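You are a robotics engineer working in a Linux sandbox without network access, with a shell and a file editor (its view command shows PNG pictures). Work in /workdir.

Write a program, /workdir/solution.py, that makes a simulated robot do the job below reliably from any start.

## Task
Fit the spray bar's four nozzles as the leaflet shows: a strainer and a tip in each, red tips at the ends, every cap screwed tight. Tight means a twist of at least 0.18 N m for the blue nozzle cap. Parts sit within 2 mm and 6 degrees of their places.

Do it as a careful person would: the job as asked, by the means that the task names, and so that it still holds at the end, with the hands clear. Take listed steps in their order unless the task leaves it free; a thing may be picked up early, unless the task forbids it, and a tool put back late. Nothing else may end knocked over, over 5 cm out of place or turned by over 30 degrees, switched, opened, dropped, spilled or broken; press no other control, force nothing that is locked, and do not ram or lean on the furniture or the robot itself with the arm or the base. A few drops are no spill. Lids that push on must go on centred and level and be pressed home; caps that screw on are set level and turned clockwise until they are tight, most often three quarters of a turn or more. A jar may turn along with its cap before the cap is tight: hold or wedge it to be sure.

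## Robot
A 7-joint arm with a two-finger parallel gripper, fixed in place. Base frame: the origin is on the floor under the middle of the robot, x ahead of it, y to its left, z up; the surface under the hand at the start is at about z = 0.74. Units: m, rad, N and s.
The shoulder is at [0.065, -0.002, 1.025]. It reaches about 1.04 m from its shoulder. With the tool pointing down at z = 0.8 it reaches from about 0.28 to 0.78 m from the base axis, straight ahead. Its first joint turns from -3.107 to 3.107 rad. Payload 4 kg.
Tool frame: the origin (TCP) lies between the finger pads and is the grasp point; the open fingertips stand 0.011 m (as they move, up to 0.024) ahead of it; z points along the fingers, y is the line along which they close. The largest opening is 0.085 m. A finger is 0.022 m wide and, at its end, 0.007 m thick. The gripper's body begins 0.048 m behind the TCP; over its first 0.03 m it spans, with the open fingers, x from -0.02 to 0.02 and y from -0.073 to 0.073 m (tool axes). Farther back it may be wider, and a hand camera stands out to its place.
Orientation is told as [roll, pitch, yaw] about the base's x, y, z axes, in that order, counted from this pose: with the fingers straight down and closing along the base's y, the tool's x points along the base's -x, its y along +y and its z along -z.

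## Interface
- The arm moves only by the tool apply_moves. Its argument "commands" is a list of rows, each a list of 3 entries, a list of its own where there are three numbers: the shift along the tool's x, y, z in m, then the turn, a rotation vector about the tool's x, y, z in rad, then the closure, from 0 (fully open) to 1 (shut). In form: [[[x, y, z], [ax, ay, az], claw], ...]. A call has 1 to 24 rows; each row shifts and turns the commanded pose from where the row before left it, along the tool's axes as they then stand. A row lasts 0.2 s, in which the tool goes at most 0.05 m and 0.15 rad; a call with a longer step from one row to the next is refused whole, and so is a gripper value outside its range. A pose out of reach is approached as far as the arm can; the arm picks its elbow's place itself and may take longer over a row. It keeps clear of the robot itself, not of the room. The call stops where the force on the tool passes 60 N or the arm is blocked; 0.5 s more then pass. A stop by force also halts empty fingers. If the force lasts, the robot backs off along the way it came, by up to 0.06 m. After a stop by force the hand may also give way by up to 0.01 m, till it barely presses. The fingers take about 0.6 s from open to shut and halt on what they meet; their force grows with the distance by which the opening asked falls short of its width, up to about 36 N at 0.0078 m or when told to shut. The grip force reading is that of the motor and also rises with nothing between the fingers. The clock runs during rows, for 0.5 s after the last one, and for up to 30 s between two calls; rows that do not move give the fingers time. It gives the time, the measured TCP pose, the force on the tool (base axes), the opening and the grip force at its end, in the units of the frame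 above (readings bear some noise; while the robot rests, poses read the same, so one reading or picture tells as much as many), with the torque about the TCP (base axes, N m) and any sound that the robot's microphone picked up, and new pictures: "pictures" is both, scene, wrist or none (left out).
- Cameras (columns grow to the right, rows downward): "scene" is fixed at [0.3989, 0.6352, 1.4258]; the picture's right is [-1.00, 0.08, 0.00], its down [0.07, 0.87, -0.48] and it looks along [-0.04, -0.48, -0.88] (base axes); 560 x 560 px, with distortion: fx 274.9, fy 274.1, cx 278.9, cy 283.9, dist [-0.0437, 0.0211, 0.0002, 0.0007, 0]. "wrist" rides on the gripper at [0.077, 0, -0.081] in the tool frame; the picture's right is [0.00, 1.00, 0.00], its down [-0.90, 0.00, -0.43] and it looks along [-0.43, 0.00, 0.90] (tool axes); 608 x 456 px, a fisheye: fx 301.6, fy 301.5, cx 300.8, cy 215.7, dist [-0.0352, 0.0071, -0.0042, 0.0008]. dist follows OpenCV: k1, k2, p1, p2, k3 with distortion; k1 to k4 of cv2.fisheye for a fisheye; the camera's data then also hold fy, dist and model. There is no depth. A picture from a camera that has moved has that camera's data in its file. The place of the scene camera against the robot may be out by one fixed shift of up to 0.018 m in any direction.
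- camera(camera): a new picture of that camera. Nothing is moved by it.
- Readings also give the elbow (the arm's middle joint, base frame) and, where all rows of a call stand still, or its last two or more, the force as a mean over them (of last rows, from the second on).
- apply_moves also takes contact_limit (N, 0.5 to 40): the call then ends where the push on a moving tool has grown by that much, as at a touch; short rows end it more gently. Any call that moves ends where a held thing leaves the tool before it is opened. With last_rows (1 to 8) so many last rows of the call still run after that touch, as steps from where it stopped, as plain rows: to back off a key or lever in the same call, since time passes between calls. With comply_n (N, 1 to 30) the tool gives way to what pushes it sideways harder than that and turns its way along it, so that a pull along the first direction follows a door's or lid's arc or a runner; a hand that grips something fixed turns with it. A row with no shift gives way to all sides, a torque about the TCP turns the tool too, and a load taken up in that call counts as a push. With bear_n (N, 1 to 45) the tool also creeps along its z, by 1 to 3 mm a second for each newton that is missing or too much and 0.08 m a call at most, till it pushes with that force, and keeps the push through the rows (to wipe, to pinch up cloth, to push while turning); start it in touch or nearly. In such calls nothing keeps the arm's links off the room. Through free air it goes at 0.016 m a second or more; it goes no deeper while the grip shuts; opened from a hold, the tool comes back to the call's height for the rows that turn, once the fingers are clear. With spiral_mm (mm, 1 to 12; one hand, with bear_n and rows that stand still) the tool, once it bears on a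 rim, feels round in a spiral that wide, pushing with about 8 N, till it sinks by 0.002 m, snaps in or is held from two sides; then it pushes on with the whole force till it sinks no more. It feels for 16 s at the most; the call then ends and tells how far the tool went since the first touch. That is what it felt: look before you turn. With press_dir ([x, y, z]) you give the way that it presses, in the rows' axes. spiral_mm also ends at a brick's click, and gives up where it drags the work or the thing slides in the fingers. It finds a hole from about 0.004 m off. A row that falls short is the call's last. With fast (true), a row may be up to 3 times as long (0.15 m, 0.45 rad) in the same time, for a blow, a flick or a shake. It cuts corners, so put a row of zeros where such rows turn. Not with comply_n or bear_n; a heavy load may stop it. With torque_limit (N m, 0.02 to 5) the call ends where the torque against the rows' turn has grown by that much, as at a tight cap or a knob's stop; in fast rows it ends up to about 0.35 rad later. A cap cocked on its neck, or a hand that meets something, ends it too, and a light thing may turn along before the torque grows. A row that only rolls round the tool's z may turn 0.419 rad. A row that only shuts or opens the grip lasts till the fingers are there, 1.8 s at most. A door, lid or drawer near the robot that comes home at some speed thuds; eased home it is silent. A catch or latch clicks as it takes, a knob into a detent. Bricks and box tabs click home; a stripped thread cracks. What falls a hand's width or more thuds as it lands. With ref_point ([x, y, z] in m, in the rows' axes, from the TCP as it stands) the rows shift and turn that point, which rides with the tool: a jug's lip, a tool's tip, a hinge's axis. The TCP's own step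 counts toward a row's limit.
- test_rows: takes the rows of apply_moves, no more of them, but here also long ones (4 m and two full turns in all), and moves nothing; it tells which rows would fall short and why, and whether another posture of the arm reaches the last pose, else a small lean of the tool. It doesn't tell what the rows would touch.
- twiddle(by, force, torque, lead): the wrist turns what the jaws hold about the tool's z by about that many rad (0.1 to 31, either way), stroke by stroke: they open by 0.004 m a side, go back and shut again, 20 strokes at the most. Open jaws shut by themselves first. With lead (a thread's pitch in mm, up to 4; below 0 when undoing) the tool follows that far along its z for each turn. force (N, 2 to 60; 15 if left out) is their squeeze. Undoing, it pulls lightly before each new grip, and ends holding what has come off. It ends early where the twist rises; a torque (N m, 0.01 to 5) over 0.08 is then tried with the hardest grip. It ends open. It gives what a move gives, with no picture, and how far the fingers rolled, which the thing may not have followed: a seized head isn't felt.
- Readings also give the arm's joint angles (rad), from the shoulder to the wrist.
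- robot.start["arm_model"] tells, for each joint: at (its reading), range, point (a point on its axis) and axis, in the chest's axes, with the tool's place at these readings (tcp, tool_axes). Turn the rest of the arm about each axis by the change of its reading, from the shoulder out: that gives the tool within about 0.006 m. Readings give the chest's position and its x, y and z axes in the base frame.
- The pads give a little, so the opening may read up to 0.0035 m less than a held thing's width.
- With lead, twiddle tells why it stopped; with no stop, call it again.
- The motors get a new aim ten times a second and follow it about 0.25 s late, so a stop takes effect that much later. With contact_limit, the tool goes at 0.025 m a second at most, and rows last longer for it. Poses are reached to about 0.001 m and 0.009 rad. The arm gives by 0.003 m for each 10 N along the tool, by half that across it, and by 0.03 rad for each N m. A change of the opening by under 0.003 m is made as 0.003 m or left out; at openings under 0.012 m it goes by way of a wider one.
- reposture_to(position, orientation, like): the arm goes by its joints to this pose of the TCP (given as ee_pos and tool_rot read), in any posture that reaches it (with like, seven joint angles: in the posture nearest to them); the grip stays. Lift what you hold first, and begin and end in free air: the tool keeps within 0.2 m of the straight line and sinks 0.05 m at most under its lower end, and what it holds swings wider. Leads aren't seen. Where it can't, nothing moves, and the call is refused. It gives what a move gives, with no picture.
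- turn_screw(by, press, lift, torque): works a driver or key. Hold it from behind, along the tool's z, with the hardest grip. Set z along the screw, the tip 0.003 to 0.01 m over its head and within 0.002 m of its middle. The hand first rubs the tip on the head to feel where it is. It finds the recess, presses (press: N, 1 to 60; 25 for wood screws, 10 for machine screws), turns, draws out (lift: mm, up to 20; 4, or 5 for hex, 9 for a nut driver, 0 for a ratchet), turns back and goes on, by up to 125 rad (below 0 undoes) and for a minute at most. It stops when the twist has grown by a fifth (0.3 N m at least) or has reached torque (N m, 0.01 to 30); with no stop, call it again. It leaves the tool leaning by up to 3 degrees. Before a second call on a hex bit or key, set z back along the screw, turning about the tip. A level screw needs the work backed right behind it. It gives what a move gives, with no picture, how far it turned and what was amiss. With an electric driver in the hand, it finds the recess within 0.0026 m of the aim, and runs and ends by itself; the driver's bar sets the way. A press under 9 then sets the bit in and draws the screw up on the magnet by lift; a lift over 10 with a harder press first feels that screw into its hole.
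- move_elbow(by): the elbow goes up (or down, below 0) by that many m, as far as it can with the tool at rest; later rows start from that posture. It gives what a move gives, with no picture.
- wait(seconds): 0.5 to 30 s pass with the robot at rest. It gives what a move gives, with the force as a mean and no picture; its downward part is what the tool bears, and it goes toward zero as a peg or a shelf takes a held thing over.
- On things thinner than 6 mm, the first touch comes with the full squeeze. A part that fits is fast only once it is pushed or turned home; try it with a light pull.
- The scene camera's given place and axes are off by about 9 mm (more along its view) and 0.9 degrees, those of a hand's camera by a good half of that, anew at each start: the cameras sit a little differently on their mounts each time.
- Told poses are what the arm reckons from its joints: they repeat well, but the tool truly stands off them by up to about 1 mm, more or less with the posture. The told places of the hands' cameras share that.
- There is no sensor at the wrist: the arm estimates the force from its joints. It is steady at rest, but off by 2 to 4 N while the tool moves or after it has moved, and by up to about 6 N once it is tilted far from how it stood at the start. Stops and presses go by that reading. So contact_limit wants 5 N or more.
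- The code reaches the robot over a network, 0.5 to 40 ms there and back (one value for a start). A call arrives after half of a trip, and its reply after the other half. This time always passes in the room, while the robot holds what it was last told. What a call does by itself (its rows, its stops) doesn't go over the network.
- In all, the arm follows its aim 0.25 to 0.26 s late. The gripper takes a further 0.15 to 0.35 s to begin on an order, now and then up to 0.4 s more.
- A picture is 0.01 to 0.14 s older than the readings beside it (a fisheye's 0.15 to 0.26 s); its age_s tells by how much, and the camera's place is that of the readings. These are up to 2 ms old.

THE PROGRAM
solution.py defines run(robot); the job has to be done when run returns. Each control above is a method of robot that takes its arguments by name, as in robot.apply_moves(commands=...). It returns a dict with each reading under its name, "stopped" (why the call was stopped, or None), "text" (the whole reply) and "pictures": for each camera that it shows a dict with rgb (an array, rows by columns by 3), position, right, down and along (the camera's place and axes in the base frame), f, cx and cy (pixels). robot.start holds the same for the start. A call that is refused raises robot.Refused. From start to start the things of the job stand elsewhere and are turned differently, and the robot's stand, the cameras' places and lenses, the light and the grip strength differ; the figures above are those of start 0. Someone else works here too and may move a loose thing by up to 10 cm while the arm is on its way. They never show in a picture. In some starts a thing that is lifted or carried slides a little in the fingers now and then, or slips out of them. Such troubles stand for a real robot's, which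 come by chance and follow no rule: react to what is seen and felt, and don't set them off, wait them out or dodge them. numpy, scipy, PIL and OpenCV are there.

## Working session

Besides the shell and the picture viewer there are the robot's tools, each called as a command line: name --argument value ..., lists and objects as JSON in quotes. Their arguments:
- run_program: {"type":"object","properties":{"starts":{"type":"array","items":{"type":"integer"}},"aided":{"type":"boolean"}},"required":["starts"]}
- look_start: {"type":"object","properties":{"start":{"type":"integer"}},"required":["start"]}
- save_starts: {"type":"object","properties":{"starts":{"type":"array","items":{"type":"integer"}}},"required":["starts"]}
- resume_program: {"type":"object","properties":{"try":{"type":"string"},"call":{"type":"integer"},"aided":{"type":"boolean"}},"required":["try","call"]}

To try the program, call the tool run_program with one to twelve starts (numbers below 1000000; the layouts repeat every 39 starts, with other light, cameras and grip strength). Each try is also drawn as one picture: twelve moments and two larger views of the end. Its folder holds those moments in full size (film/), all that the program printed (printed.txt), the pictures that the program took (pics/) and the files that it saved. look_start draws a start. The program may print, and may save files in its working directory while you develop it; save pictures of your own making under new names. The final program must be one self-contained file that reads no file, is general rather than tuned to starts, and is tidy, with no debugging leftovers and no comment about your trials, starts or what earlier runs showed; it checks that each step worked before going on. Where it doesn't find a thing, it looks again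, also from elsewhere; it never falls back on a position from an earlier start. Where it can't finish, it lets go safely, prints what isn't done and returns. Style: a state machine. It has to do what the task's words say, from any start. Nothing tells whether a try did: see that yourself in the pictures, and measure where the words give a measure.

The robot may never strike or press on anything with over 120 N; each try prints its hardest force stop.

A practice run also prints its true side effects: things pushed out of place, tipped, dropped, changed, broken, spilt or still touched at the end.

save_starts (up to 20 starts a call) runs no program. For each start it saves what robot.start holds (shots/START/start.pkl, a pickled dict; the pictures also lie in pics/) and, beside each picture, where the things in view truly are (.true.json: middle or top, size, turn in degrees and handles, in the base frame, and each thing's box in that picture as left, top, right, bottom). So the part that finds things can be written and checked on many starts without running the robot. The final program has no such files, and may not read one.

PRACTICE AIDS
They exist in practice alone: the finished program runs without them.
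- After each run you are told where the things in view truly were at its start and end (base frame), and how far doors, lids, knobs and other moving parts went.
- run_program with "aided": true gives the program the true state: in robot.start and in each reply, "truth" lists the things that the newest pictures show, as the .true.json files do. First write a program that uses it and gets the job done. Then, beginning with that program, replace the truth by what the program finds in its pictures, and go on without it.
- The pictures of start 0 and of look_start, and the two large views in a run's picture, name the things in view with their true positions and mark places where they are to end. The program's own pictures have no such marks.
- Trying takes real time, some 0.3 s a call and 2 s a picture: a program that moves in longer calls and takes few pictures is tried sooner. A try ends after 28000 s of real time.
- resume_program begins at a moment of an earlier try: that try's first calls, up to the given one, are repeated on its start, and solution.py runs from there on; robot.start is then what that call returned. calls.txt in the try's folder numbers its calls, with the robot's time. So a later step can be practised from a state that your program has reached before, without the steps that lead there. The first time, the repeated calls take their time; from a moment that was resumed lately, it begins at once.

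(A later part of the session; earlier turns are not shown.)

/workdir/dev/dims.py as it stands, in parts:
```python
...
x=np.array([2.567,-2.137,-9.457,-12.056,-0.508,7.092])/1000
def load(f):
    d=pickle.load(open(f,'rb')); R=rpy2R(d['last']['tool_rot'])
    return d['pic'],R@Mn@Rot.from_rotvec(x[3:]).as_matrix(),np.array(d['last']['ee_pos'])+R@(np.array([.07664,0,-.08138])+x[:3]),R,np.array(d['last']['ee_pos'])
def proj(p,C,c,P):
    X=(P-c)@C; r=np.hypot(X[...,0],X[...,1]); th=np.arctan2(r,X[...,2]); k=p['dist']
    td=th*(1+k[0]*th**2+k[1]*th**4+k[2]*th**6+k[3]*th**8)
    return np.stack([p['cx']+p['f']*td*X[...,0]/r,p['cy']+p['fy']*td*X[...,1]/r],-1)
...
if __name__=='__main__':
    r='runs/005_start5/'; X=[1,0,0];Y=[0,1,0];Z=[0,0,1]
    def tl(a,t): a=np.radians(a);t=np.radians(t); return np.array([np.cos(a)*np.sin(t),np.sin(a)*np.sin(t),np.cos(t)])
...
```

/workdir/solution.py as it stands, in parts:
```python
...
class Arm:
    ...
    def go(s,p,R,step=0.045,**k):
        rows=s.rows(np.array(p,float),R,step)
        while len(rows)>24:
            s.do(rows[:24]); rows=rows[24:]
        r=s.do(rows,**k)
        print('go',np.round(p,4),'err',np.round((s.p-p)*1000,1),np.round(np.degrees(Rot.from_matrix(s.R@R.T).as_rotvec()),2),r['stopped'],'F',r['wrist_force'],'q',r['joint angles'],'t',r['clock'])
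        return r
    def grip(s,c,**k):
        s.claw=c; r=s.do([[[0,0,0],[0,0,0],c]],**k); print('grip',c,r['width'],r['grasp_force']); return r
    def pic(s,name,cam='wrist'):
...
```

View /workdir/dev/v/a.png

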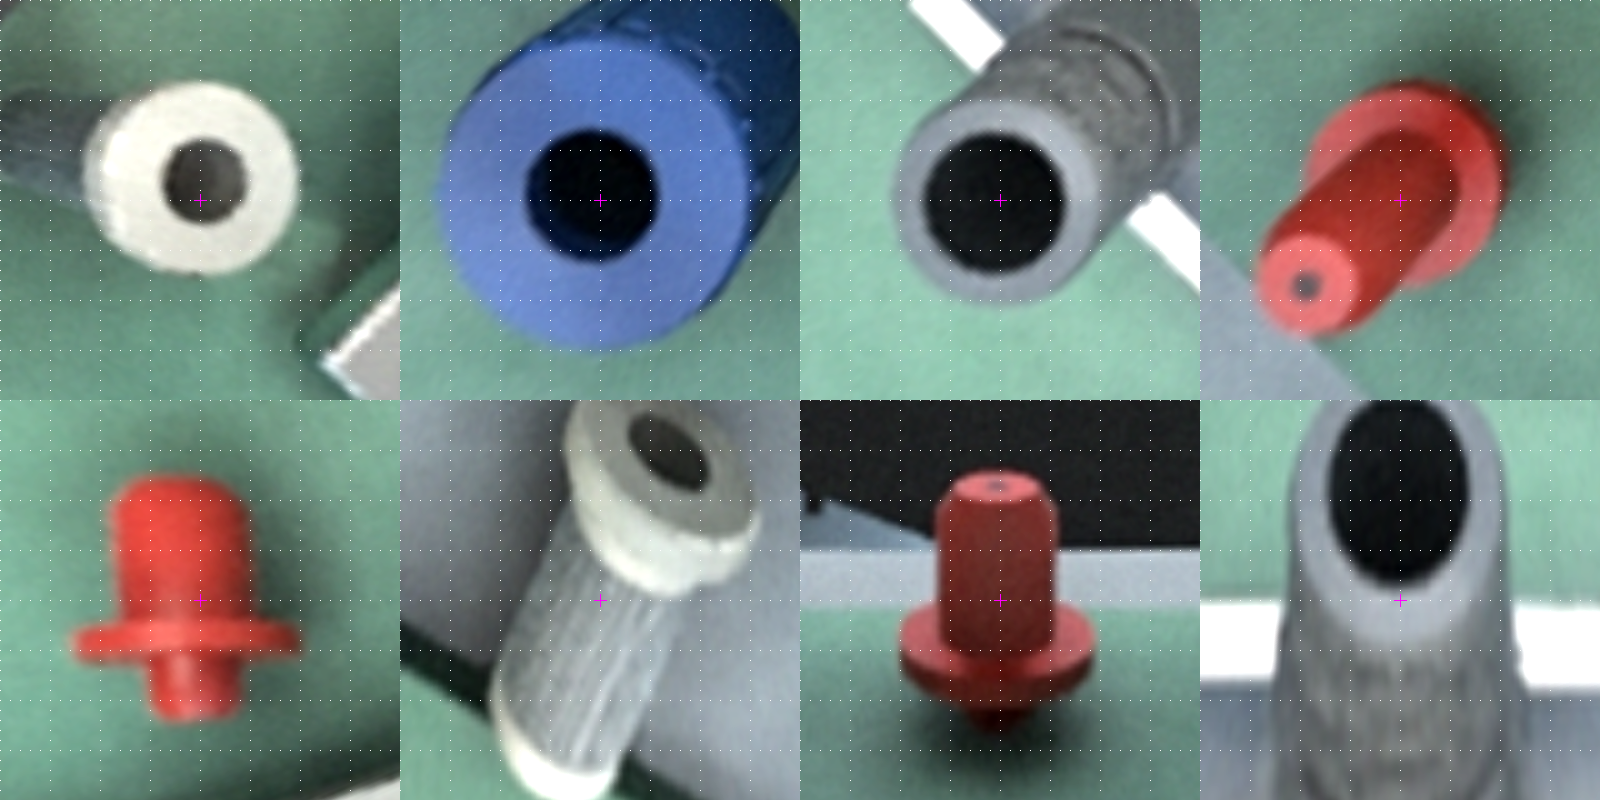

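View /workdir/dev/v/b.png

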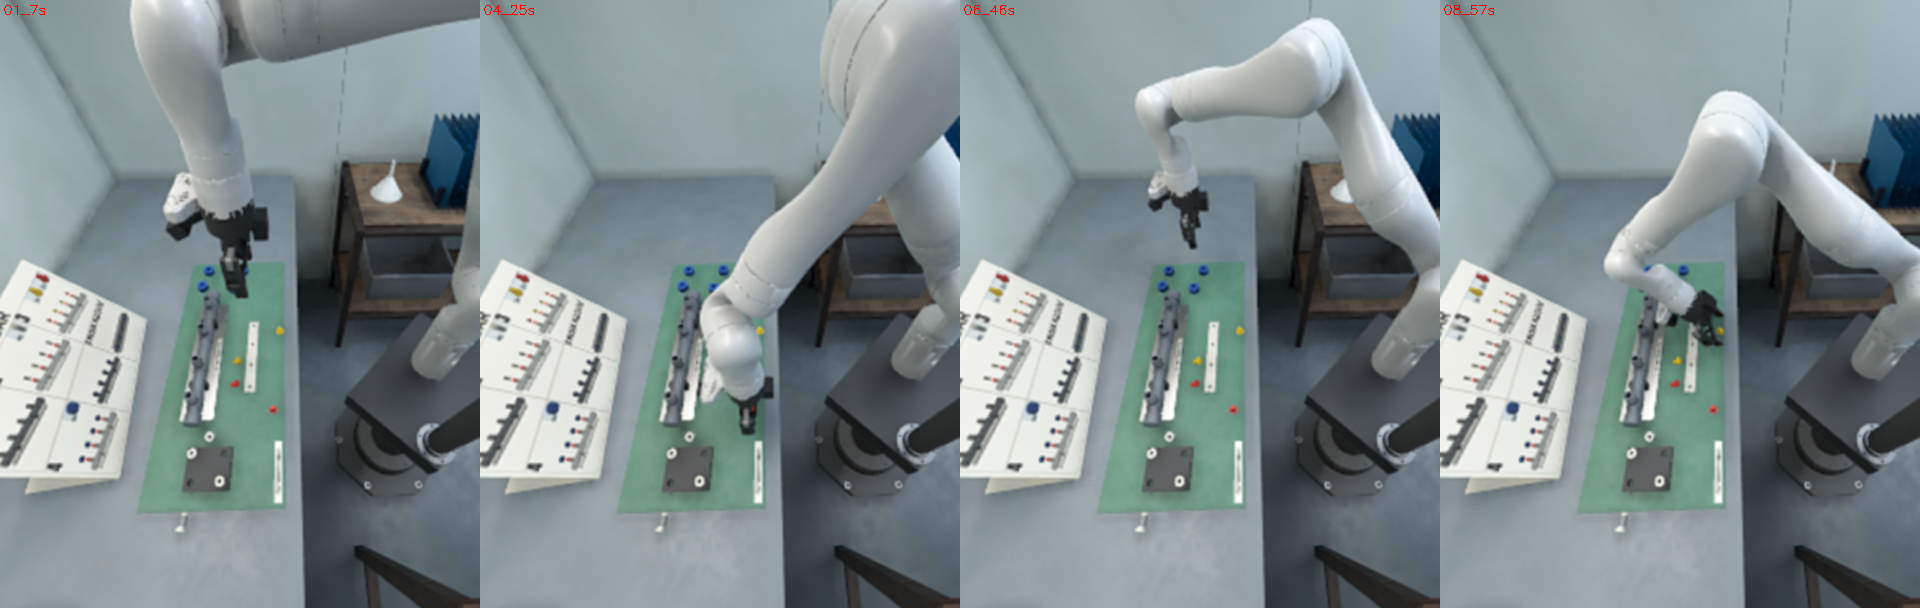

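```bash
cd /workdir; mkdir -p src; cat > src/10_geometry.py <<'E'
from dataclasses import dataclass, field

import cv2
import numpy as np
from scipy.ndimage import map_coordinates
from scipy.optimize import least_squares
from scipy.spatial.transform import Rotation

MM = 0.001
DEG = np.pi / 180
X, Y, Z = np.eye(3)
FINGERS_DOWN = np.diag([-1.0, 1.0, -1.0])


# ---------------------------------------------------------------- geometry

def norm(v):
    return np.linalg.norm(v, axis=-1)


def unit(v):
    return v / np.maximum(norm(v), 1e-12)[..., None]


def flat(v):
    return v * [1, 1, 0]


def at_height(point, z):
    return np.array([point[0], point[1], z])


def wrap(angle):
    return (angle + np.pi) % (2 * np.pi) - np.pi


def bearing(v):
    return np.arctan2(v[1], v[0])


def heading(azimuth, tilt=np.pi / 2):
    """Unit vector that leans from the vertical towards an azimuth."""
    return np.array([np.cos(azimuth) * np.sin(tilt), np.sin(azimuth) * np.sin(tilt), np.cos(tilt)])


def angle_between(a, b):
    return np.arctan2(norm(np.cross(a, b)), a @ b)


def turn(rotvec):
    return Rotation.from_rotvec(rotvec).as_matrix()


def rotvec(rot):
    return Rotation.from_matrix(rot).as_rotvec()


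def swing(a, b):
    """The shortest rotation that takes direction a to direction b."""
    return turn(unit(np.cross(a, b)) * angle_between(a, b))


def tool_rot(side, lean=0.0):
    """Tool axes with the camera towards azimuth `side`; a lean above 0 lifts the camera."""
    return turn(Z * (side + np.pi)) @ turn(Y * lean) @ FINGERS_DOWN


@dataclass
class Pose:
    pos: np.ndarray
    rot: np.ndarray

    def out(self, points):
        """From this frame into its parent."""
        return points @ self.rot.T + self.pos

    def into(self, points):
        """From the parent into this frame."""
        return (points - self.pos) @ self.rot

    def shifted(self, shift):
        return Pose(self.pos + shift, self.rot)


def box_distance(points, low, high):
    """Signed distance from points to an upright box."""
    over = np.maximum(low - points, points - high)
    return norm(np.maximum(over, 0)) + np.minimum(over.max(axis=-1), 0)

E
cat > src/20_shapes.py <<'E'

# ---------------------------------------------------------------- the kit and the hand

class Shape:
    """A solid of revolution, given in mm as (height above its foot, radius) corners."""

    def __init__(self, corners, top_hole=0.0, foot_hole=0.0):
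        self.corners = np.array(corners, float) * MM
        self.length = self.corners[-1, 0]
        self.radius = self.corners[:, 1].max()
        self.walls = [(a, b) for a, b in zip(self.corners, self.corners[1:]) if b[0] > a[0]]
        line = np.vstack([[0, 0], self.corners, [self.length, 0]])
        steps = unit(np.diff(line, axis=0))
        rings = [(*corner, *unit(before - after), False)
                 for corner, before, after in zip(self.corners, steps, steps[1:])
                 if before[0] * after[1] < before[1] * after[0]]
        rings += [(s, r * MM, 0, -1, True) for s, r in ((self.length, top_hole), (0, foot_hole)) if r]
        self.ring_points, self.ring_tangents, self.ring_outward, self.ring_holes = (
            np.concatenate(column) for column in zip(*(self._ring(*ring) for ring in rings)))

    @staticmethod
    def _ring(s, r, out_s, out_r, hole):
        angles = np.linspace(0, 2 * np.pi, int(12 + 2.5 * r / MM), endpoint=False)
        radial = np.c_[np.cos(angles), np.sin(angles), 0 * angles]
        return (r * radial + s * Z, np.cross(Z, radial), out_r * radial + out_s * Z,
                np.full(len(angles), hole))

    def contains(self, points, skin=0.15 * MM):
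        s, r = points[..., 2], np.hypot(points[..., 0], points[..., 1])
        inside = np.zeros(s.shape, bool)
        for (s0, r0), (s1, r1) in self.walls:
            inside |= (s > s0) & (s < s1) & (r < r0 + (r1 - r0) * (s - s0) / (s1 - s0) - skin)
        return inside & (s > skin) & (s < self.length - skin)

    def drop(self, tilt):
        """How far the lowest point lies under the middle of the foot at this tilt."""
        return (self.corners[:, 1] * np.sin(tilt) - self.corners[:, 0] * np.cos(tilt)).max()

    def edges(self, foot, axis, eye):
        """Edges seen from `eye`: points, tangents, outward directions, and which are
        on the outline and which on the rim of a hole."""
        height = (eye - foot) @ axis
        across = eye - foot - height * axis
        away = max(norm(across), 1e-6)
        frame = np.c_[across / away, np.cross(axis, across / away), axis]
        points, tangents, outward = [self.ring_points], [self.ring_tangents], [self.ring_outward]
        for (s0, r0), (s1, r1) in self.walls:
            if r0 == r1 < away:
                along = np.arange(s0 + MM, s1 - 0.5 * MM, 1.8 * MM)[:, None]
                for sign in (-1, 1):
                    radial = np.array([r0 / away, sign * np.sqrt(1 - (r0 / away) ** 2), 0])
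                    points.append(r0 * radial + along * Z)
                    tangents.append(np.tile(Z, (len(along), 1)))
                    outward.append(np.tile(radial, (len(along), 1)))
        points, tangents, outward = (np.vstack(a) for a in (points, tangents, outward))
        holes = np.r_[self.ring_holes, np.zeros(len(points) - len(self.ring_holes), bool)]
        sight = unit([away, 0, height] - points)
        reach = np.r_[0.6, 1.2, 2:34:1.5][:, None, None] * MM
        seen = ~self.contains(points + reach * sight).any(axis=0)
        outline = ~self.contains(points - reach * sight).any(axis=0) & ~holes
        return (foot + points[seen] @ frame.T, tangents[seen] @ frame.T, outward[seen] @ frame.T,
                outline[seen], holes[seen])

E
cat > dev/fitdims.py <<'E'
import sys; sys.path.insert(0,'dev')
exec(open('src/10_geometry.py').read()+open('src/20_shapes.py').read())
from dims import load,proj
np.set_printoptions(precision=2,suppress=True,linewidth=200)
def meas(v,shape,foot,axis,w,R,all_edges):
    p,C,c=v[:3]; P,T,O,sil,hole=shape.edges(foot,axis,c)
    k=(sil|hole|all_edges); P,T,O,hole,sil=P[k],T[k],O[k],hole[k],sil[k]
    uv=proj(p,C,c,P); t=unit(proj(p,C,c,P+1e-4*T)-uv); n=np.c_[t[:,1],-t[:,0]]; n*=np.sign(((proj(p,C,c,P+1e-4*O)-uv)*n).sum(1))[:,None]
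    o=np.arange(-R-.5,R+.51,.25); q=uv[:,None]+o[None,:,None]*n[:,None]
    im=cv2.GaussianBlur(p['rgb'].astype(np.float32),(0,0),.6)
    I=cv2.remap(im,q[...,0].astype(np.float32),q[...,1].astype(np.float32),cv2.INTER_CUBIC)
    d=I[:,:-4]-I[:,4:]; g=d@w if w is not None else norm(d); g[hole]=d[hole].mean(2); o=o[2:-2]
    i=g.argmax(1); return uv+o[i][:,None]*n,n,g.max(1),k
def run(files,mk,d0,foot,axes,w,all_edges=False,name=''):
    pass
r='runs/005_start5/'
def draw(v,shape,foot,axis):
    p,C,c=v[:3]; P,T,O,sil,hole=shape.edges(foot,axis,c); uv=proj(p,C,c,P); m=uv.mean(0).astype(int)
    im=cv2.resize(p['rgb'][m[1]-50:m[1]+50,m[0]-50:m[0]+50,::-1],None,fx=4,fy=4,interpolation=cv2.INTER_CUBIC)
    for q,s in zip(uv,sil): cv2.circle(im,tuple(np.round((q-m+50.5)*4-.5).astype(int).tolist()),1,(0,255,0) if s else (255,0,255),-1)
    return im
from scipy.spatial import cKDTree
def fit(objs,mk,d,w,all_edges=False):
    d=np.array(d,float); d0=d.copy(); st=[np.r_[o[1],o[2]] for o in objs]; V=[[load(r+f+'.pkl') for f in o[0]] for o in objs]
    for R in (7,5,4,3,2,2,1.5,1.5,1.5,1.5):
        sh=mk(d); Js=[];es=[]
        for i,(vs,s) in enumerate(zip(V,st)):
            for v in vs:
                q,n,g,k=meas(v,sh,s[:3],s[3:],objs[i][3] if len(objs[i])>3 else w,R,all_edges); p,C,c=v[:3]
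                P=sh.edges(s[:3],s[3:],c)[0][k]; uv=proj(p,C,c,P); e=((q-uv)*n).sum(1)
                G=np.stack([((proj(p,C,c,P+1e-4*a)-uv)*n).sum(1)*10 for a in np.eye(3)],1)
                J=np.zeros((len(P),6*len(objs)+len(d))); J[:,6*i:6*i+3]=G; J[:,6*i+3:6*i+6]=np.cross(P-s[:3],G)*10
                if R<4:
                  loc=(P-s[:3])@s[3:]; rad=(P-s[:3])-loc[:,None]*s[3:]; rr=norm(rad)
                  for j in range(len(d)):
                    dd=d.copy(); dd[j]+=.01; c0=np.array(mk(d,1)); c1=np.array(mk(dd,1)); dc=(c1-c0)/.01
                    dist=np.hypot(loc[:,None]*1000-c0[:,0],rr[:,None]*1000-c0[:,1]); near=dist.argmin(1); on=dist.min(1)<1e-3
                    nr=(np.abs(rr[:,None]*1000-c0[:,1])*100+np.abs(loc[:,None]*1000-c0[:,0])).argmin(1)
                    ds=np.where(on,dc[near,0],0); dr=np.where(on,dc[near,1],dc[nr,1])
                    J[:,6*len(objs)+j]=(G*(ds[:,None]*s[3:]+dr[:,None]*unit(rad))).sum(1)
                wt=np.minimum(g/12,1).clip(0)/np.sqrt(1+(e/(R/3))**2); Js.append(J*wt[:,None]); es.append(e*wt)
        J=np.vstack(Js); e=np.concatenate(es); x=np.linalg.solve(J.T@J+np.eye(J.shape[1])*1,J.T@e)
        for i,s in enumerate(st): s[:3]+=x[6*i:6*i+3]*MM; s[3:]=turn(x[6*i+3:6*i+6]*.01)@s[3:]
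        d+=x[6*len(objs):]
    print(d,e.std())
    for s in st: print(s[:3]*1000,np.degrees(np.arccos(s[5])),(s[2]-sh.drop(np.arccos(s[5])))*1000)
    return [draw(v,mk(d),s[:3],s[3:]) for vs,s in zip(V,st) for v in vs]
def tip(d,raw=0):
    c=[(0,d[0]),(d[1],d[0]),(d[1],d[2]),(d[3],d[2]),(d[3],d[4]),(d[5],d[4]),(d[7],d[6])]; return c if raw else Shape(c)
def stra(d,raw=0):
    c=[(0,d[0]),(d[1],d[0]),(d[1],d[2]),(d[3],d[2])]; return c+[(d[3],d[4])] if raw else Shape(c,d[4])
def cap(d,raw=0):
    c=[(0,d[0]),(d[1],d[0])]; return c+[(d[1],d[2])] if raw else Shape(c,d[2])
RED=np.array([1,-.5,-.5]);YEL=np.array([.5,.5,-1]);BLU=np.array([-.5,-.5,1])
a=heading(63*DEG,107*DEG); b=heading(107*DEG,84*DEG)
ims=fit([(['tip0','tip1','tip2'],[.264,.368,.746],Z,RED),(['tipy0','tipy1','tipy2'],[.411,.204,.746],Z,YEL),(['tipl0','noz0'],np.array([.379,.388,.754])-.0115*a,a,RED)],tip,[3.75,6,10,9,6,21,4.5,23],None)
b=heading(122*DEG,84*DEG)
ims+=fit([(['str0'],[.315,.508,.746],Z),(['strl0','strl1','strl2'],np.array([.233,.646,.748])-.0155*b,b)],stra,[6.25,26,10,31,4.25],None,True)
ims+=fit([(['cap0','cap1','cap2'],[.662,.122,.746],Z)],cap,[16,19,6.6],BLU)
cv2.imwrite('dev/v/a.png',np.vstack([np.hstack(ims[i:i+5]) for i in (0,5,10)]))
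E
python3 dev/fitdims.py
```

```text
[ 3.34  5.88  9.69  8.33  5.88 20.44  4.1  22.8 ] 0.33579548201687787
[263.58 368.05 746.09] 0.4389613300812477 746.0608270309743
[410.16 204.45 746.15] 0.43847667676939234 746.1192652510044
[373.18 379.11 759.44] 105.0355759620773 747.911207166536
[ 6.84 25.3   9.56 30.11  4.26] 0.362649404316695
[318.78 509.05 744.05] 2.537222170370382 743.7520471709773
[241.   634.68 746.26] 82.81980895336582 739.5173446843152
[15.89 18.69  6.6 ] 0.3119321835415179
[660.98 122.27 745.24] 0.9446973686807364 744.9795285041395
```

View /workdir/dev/v/a.png

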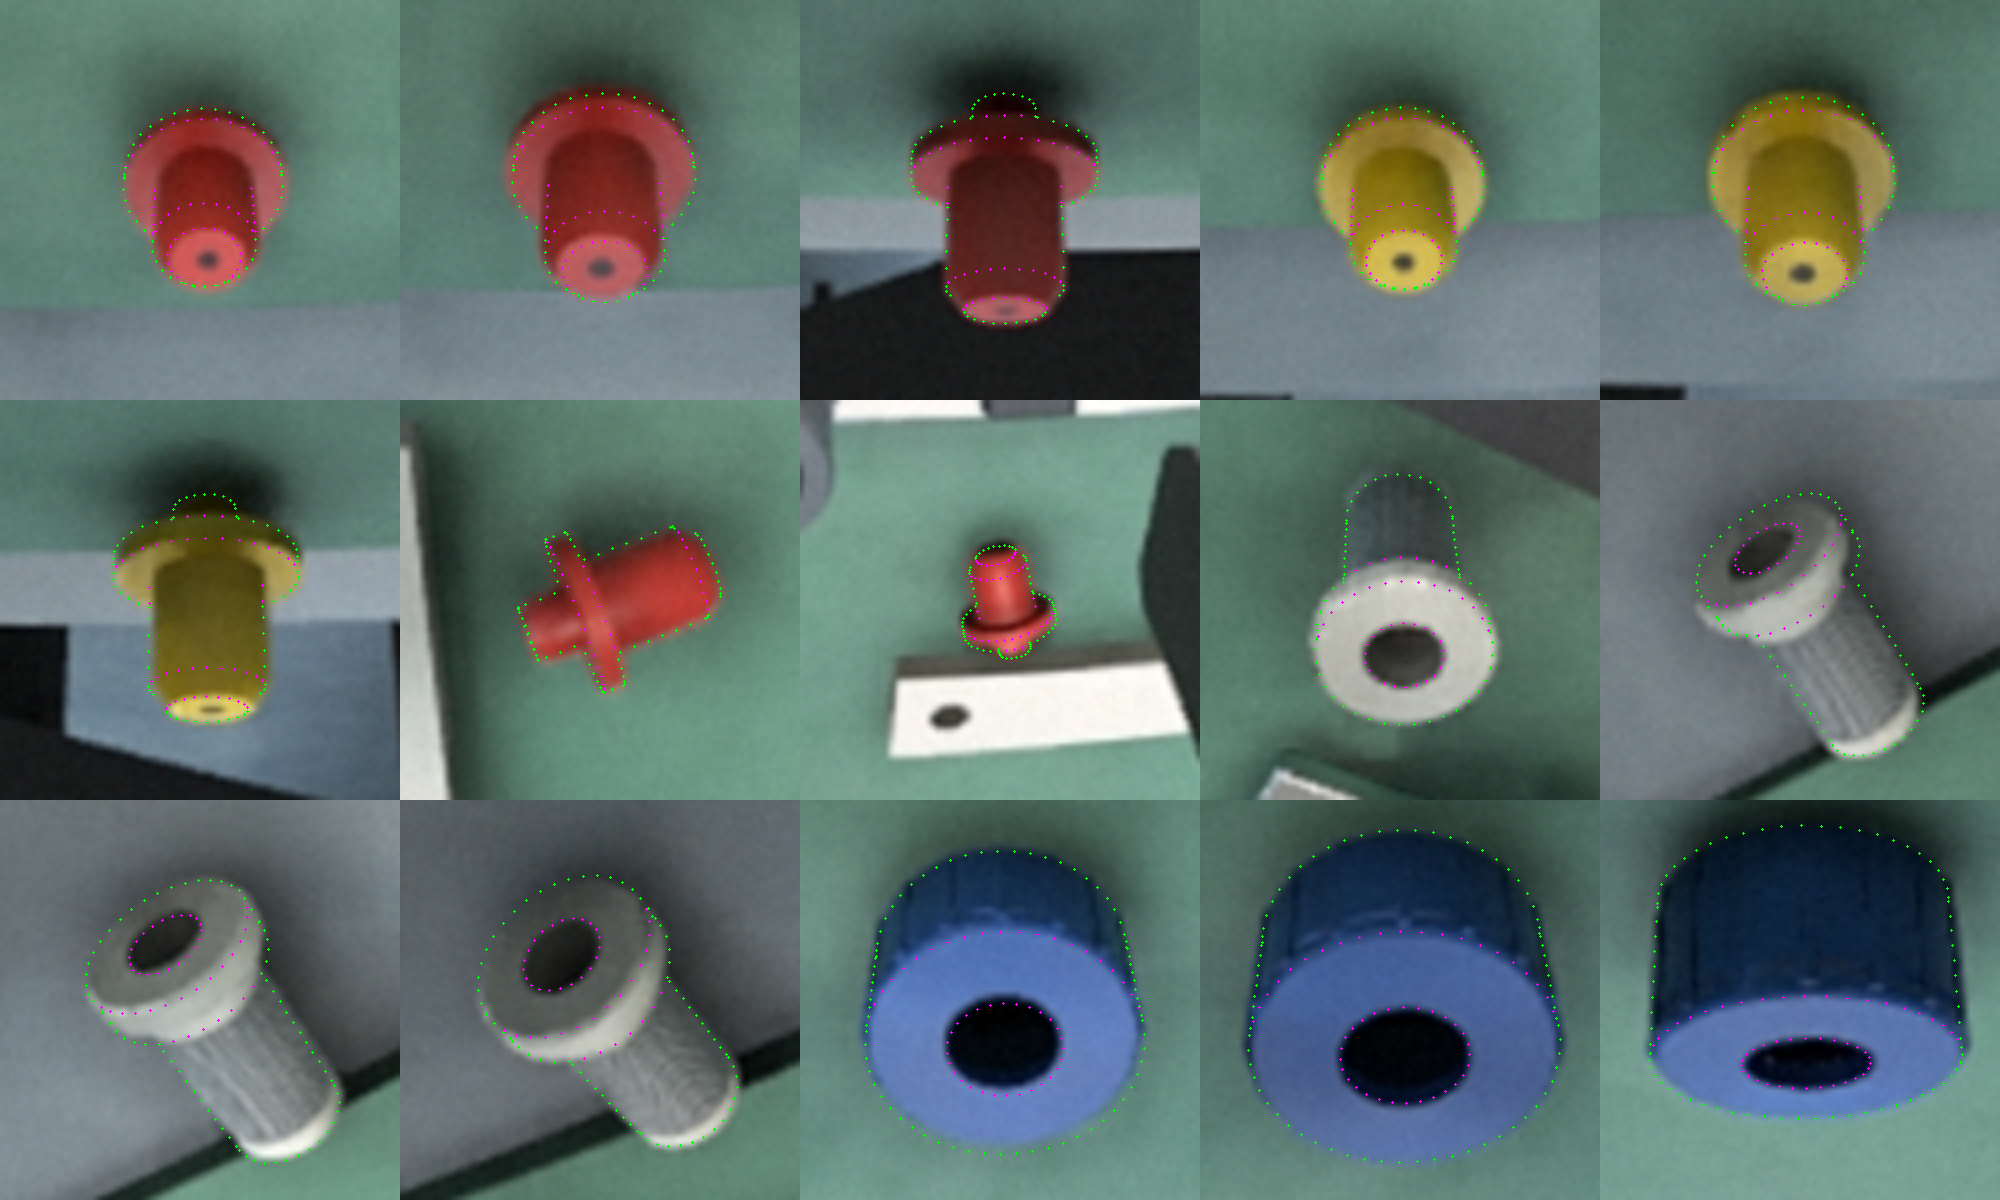

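```bash
cd /workdir; cat >> src/20_shapes.py <<'E'

@dataclass(frozen=True, eq=False)
class Kind:
    name: str
    shape: Shape
    tint: tuple          # RGB weights that are high on the part and low around it
    waist: float         # height on the part of its widest section
    grip_height: float   # where the fingertips end when it is held upright
    grip_width: float
    rests: tuple         # tilts at which it lies still on a flat top


TIP_SHAPE = Shape([(0, 3.4), (6, 3.4), (6, 9.75), (8.4, 9.75), (8.4, 5.9), (20.5, 5.9), (23, 4.1)])
TIP_RESTS = (0, 42 * DEG, 107 * DEG, np.pi)
RED_TIP = Kind("red tip", TIP_SHAPE, (1, -0.5, -0.5), 7.2 * MM, 11.5 * MM, 12 * MM, TIP_RESTS)
YELLOW_TIP = Kind("yellow tip", TIP_SHAPE, (0.5, 0.5, -1), 7.2 * MM, 11.5 * MM, 12 * MM, TIP_RESTS)
STRAINER = Kind("strainer", Shape([(0, 6.5), (26, 6.5), (26, 9.75), (31, 9.75)], top_hole=4.25),
                (), 28.5 * MM, 25 * MM, 19.5 * MM, (0, 83 * DEG, np.pi))
CAP = Kind("cap", Shape([(0, 15.9), (18.8, 15.9)], top_hole=6.6, foot_hole=11.5),
           (-0.5, -0.5, 1), 9.5 * MM, 4 * MM, 32 * MM, (0, 90 * DEG, np.pi))
NECK = Kind("nozzle", Shape([(0, 10.4), (1, 10.4)], top_hole=7.05), (), MM, 0, 0, (0,))

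FULL_OPENING = 85 * MM


def fingertip_reach(opening):
    """How far the fingertips stand ahead of the TCP."""
    link = 57 * MM
    return 24.3 * MM - link + np.sqrt(link ** 2 - (opening / 2 - 5 * MM) ** 2)


def hand_boxes(opening):
    """The hand as boxes (low corner, high corner) in the tool frame, finger pads first."""
    y, z = opening / 2 / MM, fingertip_reach(opening) / MM
    fingers = [[(-11, y, z - 38), (11, y + 7.5, z)],
               [(-13.5, y + 2, z - 45), (13.5, y + 16, z - 22)],
               [(-19.5, y + 4, -78), (19.5, y + 33, z - 38)]]
    boxes = []
    for (x0, y0, z0), (x1, y1, z1) in fingers:
        boxes += [[(x0, y0, z0), (x1, y1, z1)], [(x0, -y1, z0), (x1, -y0, z1)]]
    boxes += [[(-20, -y - 30, -80), (20, y + 30, -48)],
              [(-38, -45, -150), (38, 45, -78)],
              [(55, -25, -125), (108, 25, -68)],
              [(30, -47, -180), (85, 47, -125)],
              [(-68, -25, -140), (-35, 25, -85)],
              [(-46, -46, -350), (46, 46, -150)]]
    return np.array(boxes) * MM


@dataclass(eq=False)
class Part:
    kind: Kind
    foot: np.ndarray
    axis: np.ndarray
    score: float = 0.0

    @property
    def tilt(self):
        return angle_between(self.axis, Z)

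    @property
    def middle(self):
        return self.at(self.kind.shape.length / 2)

    @property
    def top(self):
        return self.at(self.kind.shape.length)

    @property
    def lowest(self):
        return self.foot[2] - self.kind.shape.drop(self.tilt)

    def at(self, height):
        return self.foot + height * self.axis

    def out_of(self, frame):
        return Part(self.kind, frame.out(self.foot), frame.rot @ self.axis, self.score)

    def into(self, frame):
        return Part(self.kind, frame.into(self.foot), self.axis @ frame.rot, self.score)

E
cat > src/30_view.py <<'E'

# ---------------------------------------------------------------- seeing

NOMINAL_MOUNT = Pose(np.array([0.077, 0.0, -0.081]), turn(-25.5 * DEG * Y) @ turn(90 * DEG * Z))


class View:
    """A picture of the hand camera, and where the hand was when it was taken."""

    def __init__(self, picture, tool, opening, mount):
        self.rgb = cv2.GaussianBlur(np.asarray(picture["rgb"], np.float32), (0, 0), 0.6)
        self.focal = np.array([picture["f"], picture["fy"]])
        self.centre = np.array([picture["cx"], picture["cy"]])
        self.bend = np.r_[np.asarray(picture["dist"])[3::-1], 1.0]
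        self.tool, self.opening = tool, opening
        self.remount(mount)

    def remount(self, mount):
        self.camera = Pose(self.tool.out(mount.pos), self.tool.rot @ mount.rot)
        self.eye = self.camera.pos

    def project(self, points):
        p = self.camera.into(points)
        angle = np.arctan2(norm(p[..., :2]), p[..., 2])
        radius = angle * np.polyval(self.bend, angle ** 2)
        return self.centre + self.focal * radius[..., None] * unit(p[..., :2])

    def rays(self, pixels):
        p = (pixels - self.centre) / self.focal
        angle = radius = norm(p)
        for _ in range(6):
            angle = radius / np.polyval(self.bend, angle ** 2)
        local = np.concatenate([np.sin(angle)[..., None] * unit(p), np.cos(angle)[..., None]], -1)
        return local @ self.camera.rot.T

    def on_level(self, pixels, z):
        """Where the lines of sight through these pixels meet the height z."""
        rays = self.rays(pixels)
        return self.eye + rays * ((z - self.eye[2]) / np.minimum(rays[..., 2:], -0.02))

    def sample(self, pixels):
        grid = np.asarray(pixels, np.float32)
        return cv2.remap(self.rgb, grid[..., 0], grid[..., 1], cv2.INTER_CUBIC,
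                         borderMode=cv2.BORDER_REPLICATE)

    def shows(self, points, margin=0.5 * MM):
        """Which points are in the picture and not behind the hand."""
        pixels = self.project(points)
        size = np.array(self.rgb.shape[1::-1])
        framed = ((pixels > 4) & (pixels < size - 5)).all(axis=-1) & (norm(pixels - self.centre) < 295)
        eye = self.tool.into(self.eye)
        sight = self.tool.into(points) - eye
        sight[np.abs(sight) < 1e-9] = 1e-9
        for low, high in hand_boxes(self.opening)[:7]:
            near, far = (low - margin - eye) / sight, (high + margin - eye) / sight
            enter, leave = np.minimum(near, far).max(axis=-1), np.maximum(near, far).min(axis=-1)
            framed &= ~((enter < leave) & (enter > 0) & (enter < 1))
        return framed


@dataclass
class Edges:
    """Points of a model, each matched with the nearest clear edge in one picture."""
    points: np.ndarray
    normals: np.ndarray
    found: np.ndarray
    miss: np.ndarray
    weight: np.ndarray
    holes: np.ndarray


def match_edges(part, view, reach):
    """Searches `reach` pixels to both sides of every edge that the part should show."""
    points, tangents, outward, outline, holes = part.kind.shape.edges(part.foot, part.axis, view.eye)
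    use = view.shows(points)
    if part.kind.tint:
        use &= outline | holes
    if use.sum() < 12:
        return None
    points, tangents, outward, holes = points[use], tangents[use], outward[use], holes[use]
    pixels = view.project(points)
    normals = unit(view.project(points + 0.1 * MM * tangents) - pixels)[:, ::-1] * [1, -1]
    normals *= np.sign(((view.project(points + 0.1 * MM * outward) - pixels) * normals).sum(1))[:, None]
    offsets = np.arange(-np.ceil(reach) - 1.5, np.ceil(reach) + 1.6, 0.5)
    colours = view.sample(pixels[:, None] + offsets[:, None] * normals[:, None])
    fall = colours[:, :-2] - colours[:, 2:]
    strength = fall @ np.array(part.kind.tint) if part.kind.tint else norm(fall) / np.sqrt(3)
    strength[holes] = fall[holes].mean(axis=2)
    offsets = offsets[1:-1]
    peaks = (strength[:, 1:-1] >= strength[:, :-2]) & (strength[:, 1:-1] >= strength[:, 2:])
    merit = peaks * np.maximum(strength[:, 1:-1], 0) * np.exp(-0.5 * (offsets[1:-1] / reach) ** 2)
    rows, best = np.arange(len(points)), merit.argmax(axis=1) + 1
    before, peak, after = (strength[rows, best + k] for k in (-1, 0, 1))
    miss = offsets[best] + 0.25 * np.clip((before - after) / np.minimum(before - 2 * peak + after, -1e-6), -1, 1)
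    contrast = peak / (colours.mean(axis=(1, 2)) + 30)
    weight = np.clip((contrast - 0.02) / 0.06, 0, 1) * (merit.max(axis=1) > 0)
    return Edges(points, normals, pixels + miss[:, None] * normals, miss, weight, holes)


def fit(start, views, reaches=(6, 4, 2.5, 1.5, 1.2), spread=(8, 8, 8), sway=20 * DEG, frame=np.eye(3)):
    """Moves a part until its edges lie on those in the pictures. `spread` (mm, along the
    axes of `frame`) and `sway` say how far it may be from `start`. The score tells which
    share of its edges was found."""
    part = Part(start.kind, start.foot, start.axis)
    pivot = start.kind.waist
    stiffness = np.zeros((6, 6))
    stiffness[:3, :3] = frame / (np.array(spread) * MM) ** 2 @ frame.T
    stiffness[3:, 3:] = frame / (np.ones(3) * sway) ** 2 @ frame.T
    for reach in reaches:
        moved = np.r_[part.at(pivot) - start.at(pivot), np.cross(start.axis, part.axis)]
        normal, pull, hits = stiffness.copy(), -stiffness @ moved, []
        for view in views:
            edges = match_edges(part, view, reach)
            if edges is None:
                continue
            base = view.project(edges.points)
            slope = np.stack([((view.project(edges.points + 0.1 * MM * e) - base) * edges.normals).sum(1)
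                              for e in (X, Y, Z)], 1) / (0.1 * MM)
            rows = np.c_[slope, np.cross(edges.points - part.at(pivot), slope)]
            weight = edges.weight / (1 + (2.5 * edges.miss / reach) ** 2) / max(reach / 2, 1) ** 2
            normal += rows.T * weight @ rows
            pull += rows.T * weight @ edges.miss
            hits.append(edges.weight * np.exp(-0.5 * (edges.miss / 0.9) ** 2))
        if not hits:
            return Part(start.kind, start.foot, start.axis)
        step = np.linalg.solve(normal, pull)
        axis = turn(step[3:]) @ part.axis
        part = Part(part.kind, part.at(pivot) + step[:3] - pivot * axis, axis, np.concatenate(hits).mean())
    return part

E
cat > src/50_arm.py <<'E'

# ---------------------------------------------------------------- moving

class Arm:
    """Turns poses into the robot's rows and keeps track of what it was last told."""

    def __init__(self, robot):
        self.robot = robot
        self.reading = robot.start
        self.aim = self.pose
        self.claw = 0.0
        self.mount = NOMINAL_MOUNT

    @property
    def pose(self):
        rot = Rotation.from_euler("xyz", self.reading["tool_rot"]).as_matrix() @ FINGERS_DOWN
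        return Pose(np.array(self.reading["ee_pos"], float), rot)

    @property
    def opening(self):
        return self.reading["width"]

    def note(self, reading):
        """Takes over the readings of a call that chose its own way."""
        self.reading = reading
        self.aim = self.pose

    def rows(self, start, goal, pace):
        spin = rotvec(start.rot.T @ goal.rot)
        shift = goal.pos - start.pos
        count = max(1, int(np.ceil(max(norm(shift) / pace, norm(spin) / 0.14))))
        return [[(shift @ start.rot @ turn(spin * i / count) / count).tolist(), (spin / count).tolist(), self.claw]
                for i in range(count)]

    def still(self, count):
        return [[[0, 0, 0], [0, 0, 0], self.claw]] * count

    def move(self, *goals, pace=30 * MM, settle=0, **options):
        """Goes straight from pose to pose; False if it was stopped on the way."""
        rows = []
        for start, goal in zip((self.aim,) + goals, goals):
            rows += self.rows(start, goal, pace)
        rows += self.still(settle)
        for first in range(0, len(rows), 24):
            self.reading = self.robot.apply_moves(commands=rows[first:first + 24], pictures="none", **options)
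            if self.reading["stopped"]:
                self.aim = self.pose
                return False
        self.aim = goals[-1]
        return True

    def grip(self, opening):
        self.claw = float(np.clip(1 - opening / FULL_OPENING, 0, 1))
        self.reading = self.robot.apply_moves(commands=self.still(2), pictures="none")

    def look(self):
        self.reading = self.robot.apply_moves(commands=self.still(2), pictures="wrist")
        return self.view()

    def view(self):
        return View(self.reading["pictures"]["wrist"], self.pose, self.opening, self.mount)

E
cat > dev/exp_common.py <<'E'

import pickle
np.set_printoptions(precision=2,suppress=True,linewidth=200)
def draw(view,parts,half=60,sc=3):
    im=cv2.resize(view.rgb[:,:,::-1].clip(0,255).astype(np.uint8),None,fx=sc,fy=sc,interpolation=cv2.INTER_CUBIC); allp=[]
    for p in parts:
        P,T,O,sil,hole=p.kind.shape.edges(p.foot,p.axis,view.eye); k=view.shows(P); uv=view.project(P); allp.append(uv)
        for q in uv[k]: cv2.circle(im,tuple(np.round((q+.5)*sc-.5).astype(int).tolist()),1,(255,0,255) if p.kind is not RED_TIP else (255,255,0),-1)
    if not half: return im
    a=np.vstack(allp); m=((a.max(0)+a.min(0))/2).astype(int); m=np.clip(m,half,[608-half,456-half])
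    return im[(m[1]-half)*sc:(m[1]+half)*sc,(m[0]-half)*sc:(m[0]+half)*sc]
def show(p): return '%s foot %s tilt %.1f az %.0f sc %.2f'%(p.kind.name,p.foot*1000,p.tilt/DEG,bearing(p.axis)/DEG,p.score)
def say(a,tag): r=a.reading; print(tag,np.array(r['ee_pos'])*1000,'F',r['wrist_force'],'T',r['torque'],'w',r['width'],r['grasp_force'],'stop:',r['stopped'],'t',r['clock'])
E
cat > dev/exp1.py <<'E'
def run(robot):
    a=Arm(robot)
    x=np.array([2.567,-2.137,-9.457,-12.056,-0.508,7.092])/1000
    a.mount=Pose(np.array([.07664,0,-.08138])+x[:3],NOMINAL_MOUNT.rot@turn(x[3:]))
    side=45*DEG; R=tool_rot(side)
    a.note(robot.reposture_to(position=[.46,.35,.95],orientation=Rotation.from_matrix(R@FINGERS_DOWN).as_euler('xyz').tolist(),like=[.7,.5,0,1.3,0,1.3,0]))
    print(robot.test_rows(commands=[[[0,0,0.05],[0,0,0],0],[[0.5,0,0],[0,0,0],0],[[-.5,0,0],[0,0,3.],0],[[0,0,0],[0,0,1.],0]]))
    noz=Part(NECK,np.array([.4641,.4223,.825]),Z); ims=[]
    target=noz
    for kind,xy,seat in((STRAINER,(.315,.508),-26),(RED_TIP,(.264,.368),-1),(CAP,(.662,.122),-8)):
        p=Part(kind,np.array([*xy,.746]),Z); Rp=tool_rot(side+(np.pi/2 if kind is STRAINER else 0))
        w=kind.grip_width; reach=fingertip_reach(w)
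        a.move(Pose(at_height(a.aim.pos,.9),a.aim.rot),Pose(at_height(p.foot,.9),Rp)); a.grip(w+.022)
        a.move(Pose(at_height(p.foot,.84)-0.04*Rp[:,0],Rp)); v1=a.look()
        a.move(Pose(p.top+(reach+.012)*Z,Rp)); v2=a.look()
        p=fit(p,[v1,v2]); print(show(p)); ims+=[draw(v1,[p]),draw(v2,[p])]
        a.move(Pose(p.at(kind.grip_height)+reach*Z,Rp),pace=.006,settle=2,contact_limit=8); say(a,'down')
        a.grip(0); say(a,'grip'); v=a.look(); h=p.into(a.pose); q=fit(p,[v]); print('pred',show(h),'\nseen',show(q.into(a.pose))); ims.append(draw(v,[q]))
        pickle.dump(v.__dict__['rgb'],open('v%d.pkl'%len(ims),'wb'))
        a.move(Pose(at_height(a.aim.pos,.92),Rp),Pose(at_height(noz.foot,.92),R))
        over=lambda dz: Pose(noz.top+dz*Z-R@h.foot,R)
        a.move(over(.028+(.005 if kind is RED_TIP else .025 if kind is CAP else 0))); v=a.look()
        q=fit(h.out_of(a.pose),[v]); print('free',show(q.into(a.pose))); q=fit(h.out_of(a.pose),[v],spread=(3,1,.3),sway=5*DEG,frame=a.pose.rot); h=q.into(a.pose); print('held',show(h))
        t=fit(target,[v],spread=(3,3,.1),sway=.002); print('target',show(t)); ims.append(draw(v,[q,t],75,3)[::1,::1]); ims[-1]=cv2.resize(ims[-1],(360,360),interpolation=cv2.INTER_AREA)
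        noz.foot[:2]=t.foot[:2]
        z0={STRAINER:0,RED_TIP:.005,CAP:.012}[kind]
        a.move(over(z0+.003),settle=3); print('err',(h.out_of(a.pose).foot-noz.top)*1000)
        for dz in np.linspace(z0,seat*MM,5)[1:] if kind is not CAP else np.arange(z0,-.013,-.003):
            ok=a.move(over(dz),pace=.002,contact_limit=6,settle=1); say(a,'ins %.1f'%((h.out_of(a.pose).foot-noz.top)[2]*1000))
            if not ok: print(a.reading['text']); break
        if kind is CAP:
            for k in range(3):
                r=robot.twiddle(by=9,force=30,torque=0.25,lead=1.5); a.note(r); print(r['text'],list(r.keys()))
                v=a.look(); q=fit(Part(CAP,noz.top-.008*Z,Z),[v],spread=(.3,.3,8)); print(show(q))
                if k==0 and 'twist' in r['text']: break
        a.grip(w+.012); a.move(a.aim.shifted(.03*Z)); v=a.look()
        q=fit(Part(kind,noz.top+seat*MM*Z,Z),[v],spread=(.3,.3,8)); print('placed',show(q)); ims.append(draw(v,[q])); target=q
    cv2.imwrite('sheet.png',np.vstack([np.hstack(ims[i:i+5]) for i in(0,5,10)]))
E
cat src/10* src/20* src/30* src/50* dev/exp_common.py dev/exp1.py > solution.py; python3 -c "
exec(open('solution.py').read()); print(NOMINAL_MOUNT.rot.T)"
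```

```text
[[ 0.    1.    0.  ]
 [-0.9   0.   -0.43]
 [-0.43  0.    0.9 ]]
```

run_program --starts '[5]' --aided true

```text
start 5: the program ran to its end; ended at 222 s after 70 calls; force stops 0; side effects: none; picture: runs/008_start5/film.png
truly, at the start (base frame, m): grey spray bar middle [0.498, 0.389, 0.786], turned -45.0 degrees; nozzle strainer middle [0.23, 0.547, 0.761], turned -45.0 degrees; red spray tip middle [0.264, 0.368, 0.757], turned 178.0 degrees; nozzle strainer middle [0.233, 0.646, 0.748], turned -163.0 degrees; yellow spray tip middle [0.424, 0.344, 0.754], turned -177.0 degrees; nozzle strainer middle [0.315, 0.508, 0.761], turned -54.0 degrees; yellow spray tip middle [0.411, 0.204, 0.757], turned -170.0 degrees; nozzle strainer middle [0.315, 0.555, 0.761], turned -45.0 degrees; red spray tip middle [0.379, 0.388, 0.754], turned 153.0 degrees; blue nozzle cap middle [0.625, 0.191, 0.755], turned 130.0 degrees; blue nozzle cap middle [0.662, 0.122, 0.755], turned -45.0 degrees; blue nozzle cap middle [0.702, 0.254, 0.755], turned -38.0 degrees; blue nozzle cap middle [0.742, 0.2, 0.755], turned -92.0 degrees; spray bar kit board middle [0.458, 0.351, 0.749], turned -45.0 degrees
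truly, at the end (base frame, m): grey spray bar middle [0.498, 0.389, 0.786], turned -45.0 degrees; nozzle strainer middle [0.23, 0.547, 0.761], turned -45.0 degrees; red spray tip middle [0.463, 0.422, 0.835], turned -86.0 degrees; nozzle strainer middle [0.233, 0.646, 0.748], turned -163.0 degrees; yellow spray tip middle [0.424, 0.344, 0.754], turned -177.0 degrees; yellow spray tip middle [0.411, 0.204, 0.757], turned -170.0 degrees; nozzle strainer middle [0.315, 0.555, 0.761], turned -45.0 degrees; red spray tip middle [0.379, 0.388, 0.754], turned 153.0 degrees; blue nozzle cap middle [0.625, 0.191, 0.755], turned 130.0 degrees; blue nozzle cap middle [0.464, 0.419, 0.839], turned -110.0 degrees; blue nozzle cap middle [0.702, 0.254, 0.755], turned -38.0 degrees; blue nozzle cap middle [0.742, 0.2, 0.755], turned -92.0 degrees; spray bar kit board middle [0.458, 0.351, 0.749], turned -45.0 degrees; spray bar leaflet middle [0.622, 0.643, 0.873], turned -38.0 degrees
s 2.1 [466.4 426.  856.1] F [1.4, 1.1, 9.9] T [-0.13, 0.12, -0.12] w 0.0316 22.7 stop: None t 84.2
ins 1.6 [467.4 425.8 855.6] F [0.1, -0.3, 14.5] T [-0.08, 0.12, -0.14] w 0.0316 22.5 stop: None t 85.3
ins 1.0 [467.6 425.6 855. ] F [0.2, -0.7, 17.5] T [-0.14, 0.1, -0.17] w 0.0316 22.7 stop: None t 86.5
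clock: 122.7
ee_pos: [0.465, 0.423, 0.8517]
tool_rot: [0.004, -0.019, 1.208]
wrist_force: [0.2, -0.4, 0.7]
mean force: [0.16, -0.55, 0.85]
torque: [0.05, 0.05, -0.1]
width: 0.0479
grasp_force: 0.1
joint angles: [1.065, 0.85, 0.524, 1.279, -0.445, 1.11, -2.433]
elbow: [0.22, 0.2752, 1.3]
chest position: [0.0001, 0.0001, 1.0248]
chest axes: [[1.0, 0.0, 0.0], [0.0, 1.0, 0.0], [0.0, 0.0, 1.0]]
fingers rolled: 9.006
strokes: 4 ['stopped', 'text', 'clock', 'ee_pos', 'tool_rot', 'wrist_force', 'mean force', 'torque', 'width', 'grasp_force', 'joint angles', 'elbow', 'chest position', 'chest axes', 'fingers rolled', 'strokes', 'truth', 'pictures']
cap foot [464.74 425.43 825.04] tilt 24.5 az -108 sc 0.45
clock: 170.5
ee_pos: [0.4617, 0.4233, 0.8542]
tool_rot: [-0.004, -0.017, 1.629]
wrist_force: [-0.2, 0.4, 0.6]
mean force: [-0.26, 0.44, 0.8]
torque: [-0.05, 0.03, -0.12]
width: 0.0469
grasp_force: 0.1
joint angles: [1.011, 0.826, 0.401, 1.279, -0.342, 1.087, -2.084]
elbow: [0.2299, 0.26, 1.308]
chest position: [0.0001, 0.0001, 1.0248]
chest axes: [[1.0, 0.0, 0.0], [0.0, 1.0, 0.0], [0.0, 0.0, 1.0]]
fingers rolled: 9.006
strokes: 4 ['stopped', 'text', 'clock', 'ee_pos', 'tool_rot', 'wrist_force', 'mean force', 'torque', 'width', 'grasp_force', 'joint angles', 'elbow', 'chest position', 'chest axes', 'fingers rolled', 'strokes', 'truth', 'pictures']
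cap foot [464.44 421.45 817.29] tilt 7.0 az 148 sc 0.14
clock: 217.6
ee_pos: [0.4622, 0.4218, 0.8564]
tool_rot: [-0.014, -0.025, 2.051]
wrist_force: [-0.6, 0.8, 1.6]
mean force: [-0.59, 0.82, 1.68]
torque: [-0.07, -0.1, -0.05]
width: 0.0479
grasp_force: 0.1
joint angles: [0.946, 0.806, 0.286, 1.288, -0.257, 1.063, -1.714]
elbow: [0.2431, 0.2438, 1.3151]
chest position: [0.0001, 0.0001, 1.0248]
chest axes: [[1.0, 0.0, 0.0], [0.0, 1.0, 0.0], [0.0, 0.0, 1.0]]
fingers rolled: 9.006
strokes: 4 ['stopped', 'text', 'clock', 'ee_pos', 'tool_rot', 'wrist_force', 'mean force', 'torque', 'width', 'grasp_force', 'joint angles', 'elbow', 'chest position', 'chest axes', 'fingers rolled', 'strokes', 'truth', 'pictures']
cap foot [464.21 423.03 820.82] tilt 7.5 az -125 sc 0.29
placed cap foot [462.07 424.7  826.56] tilt 20.6 az -73 sc 0.80
```

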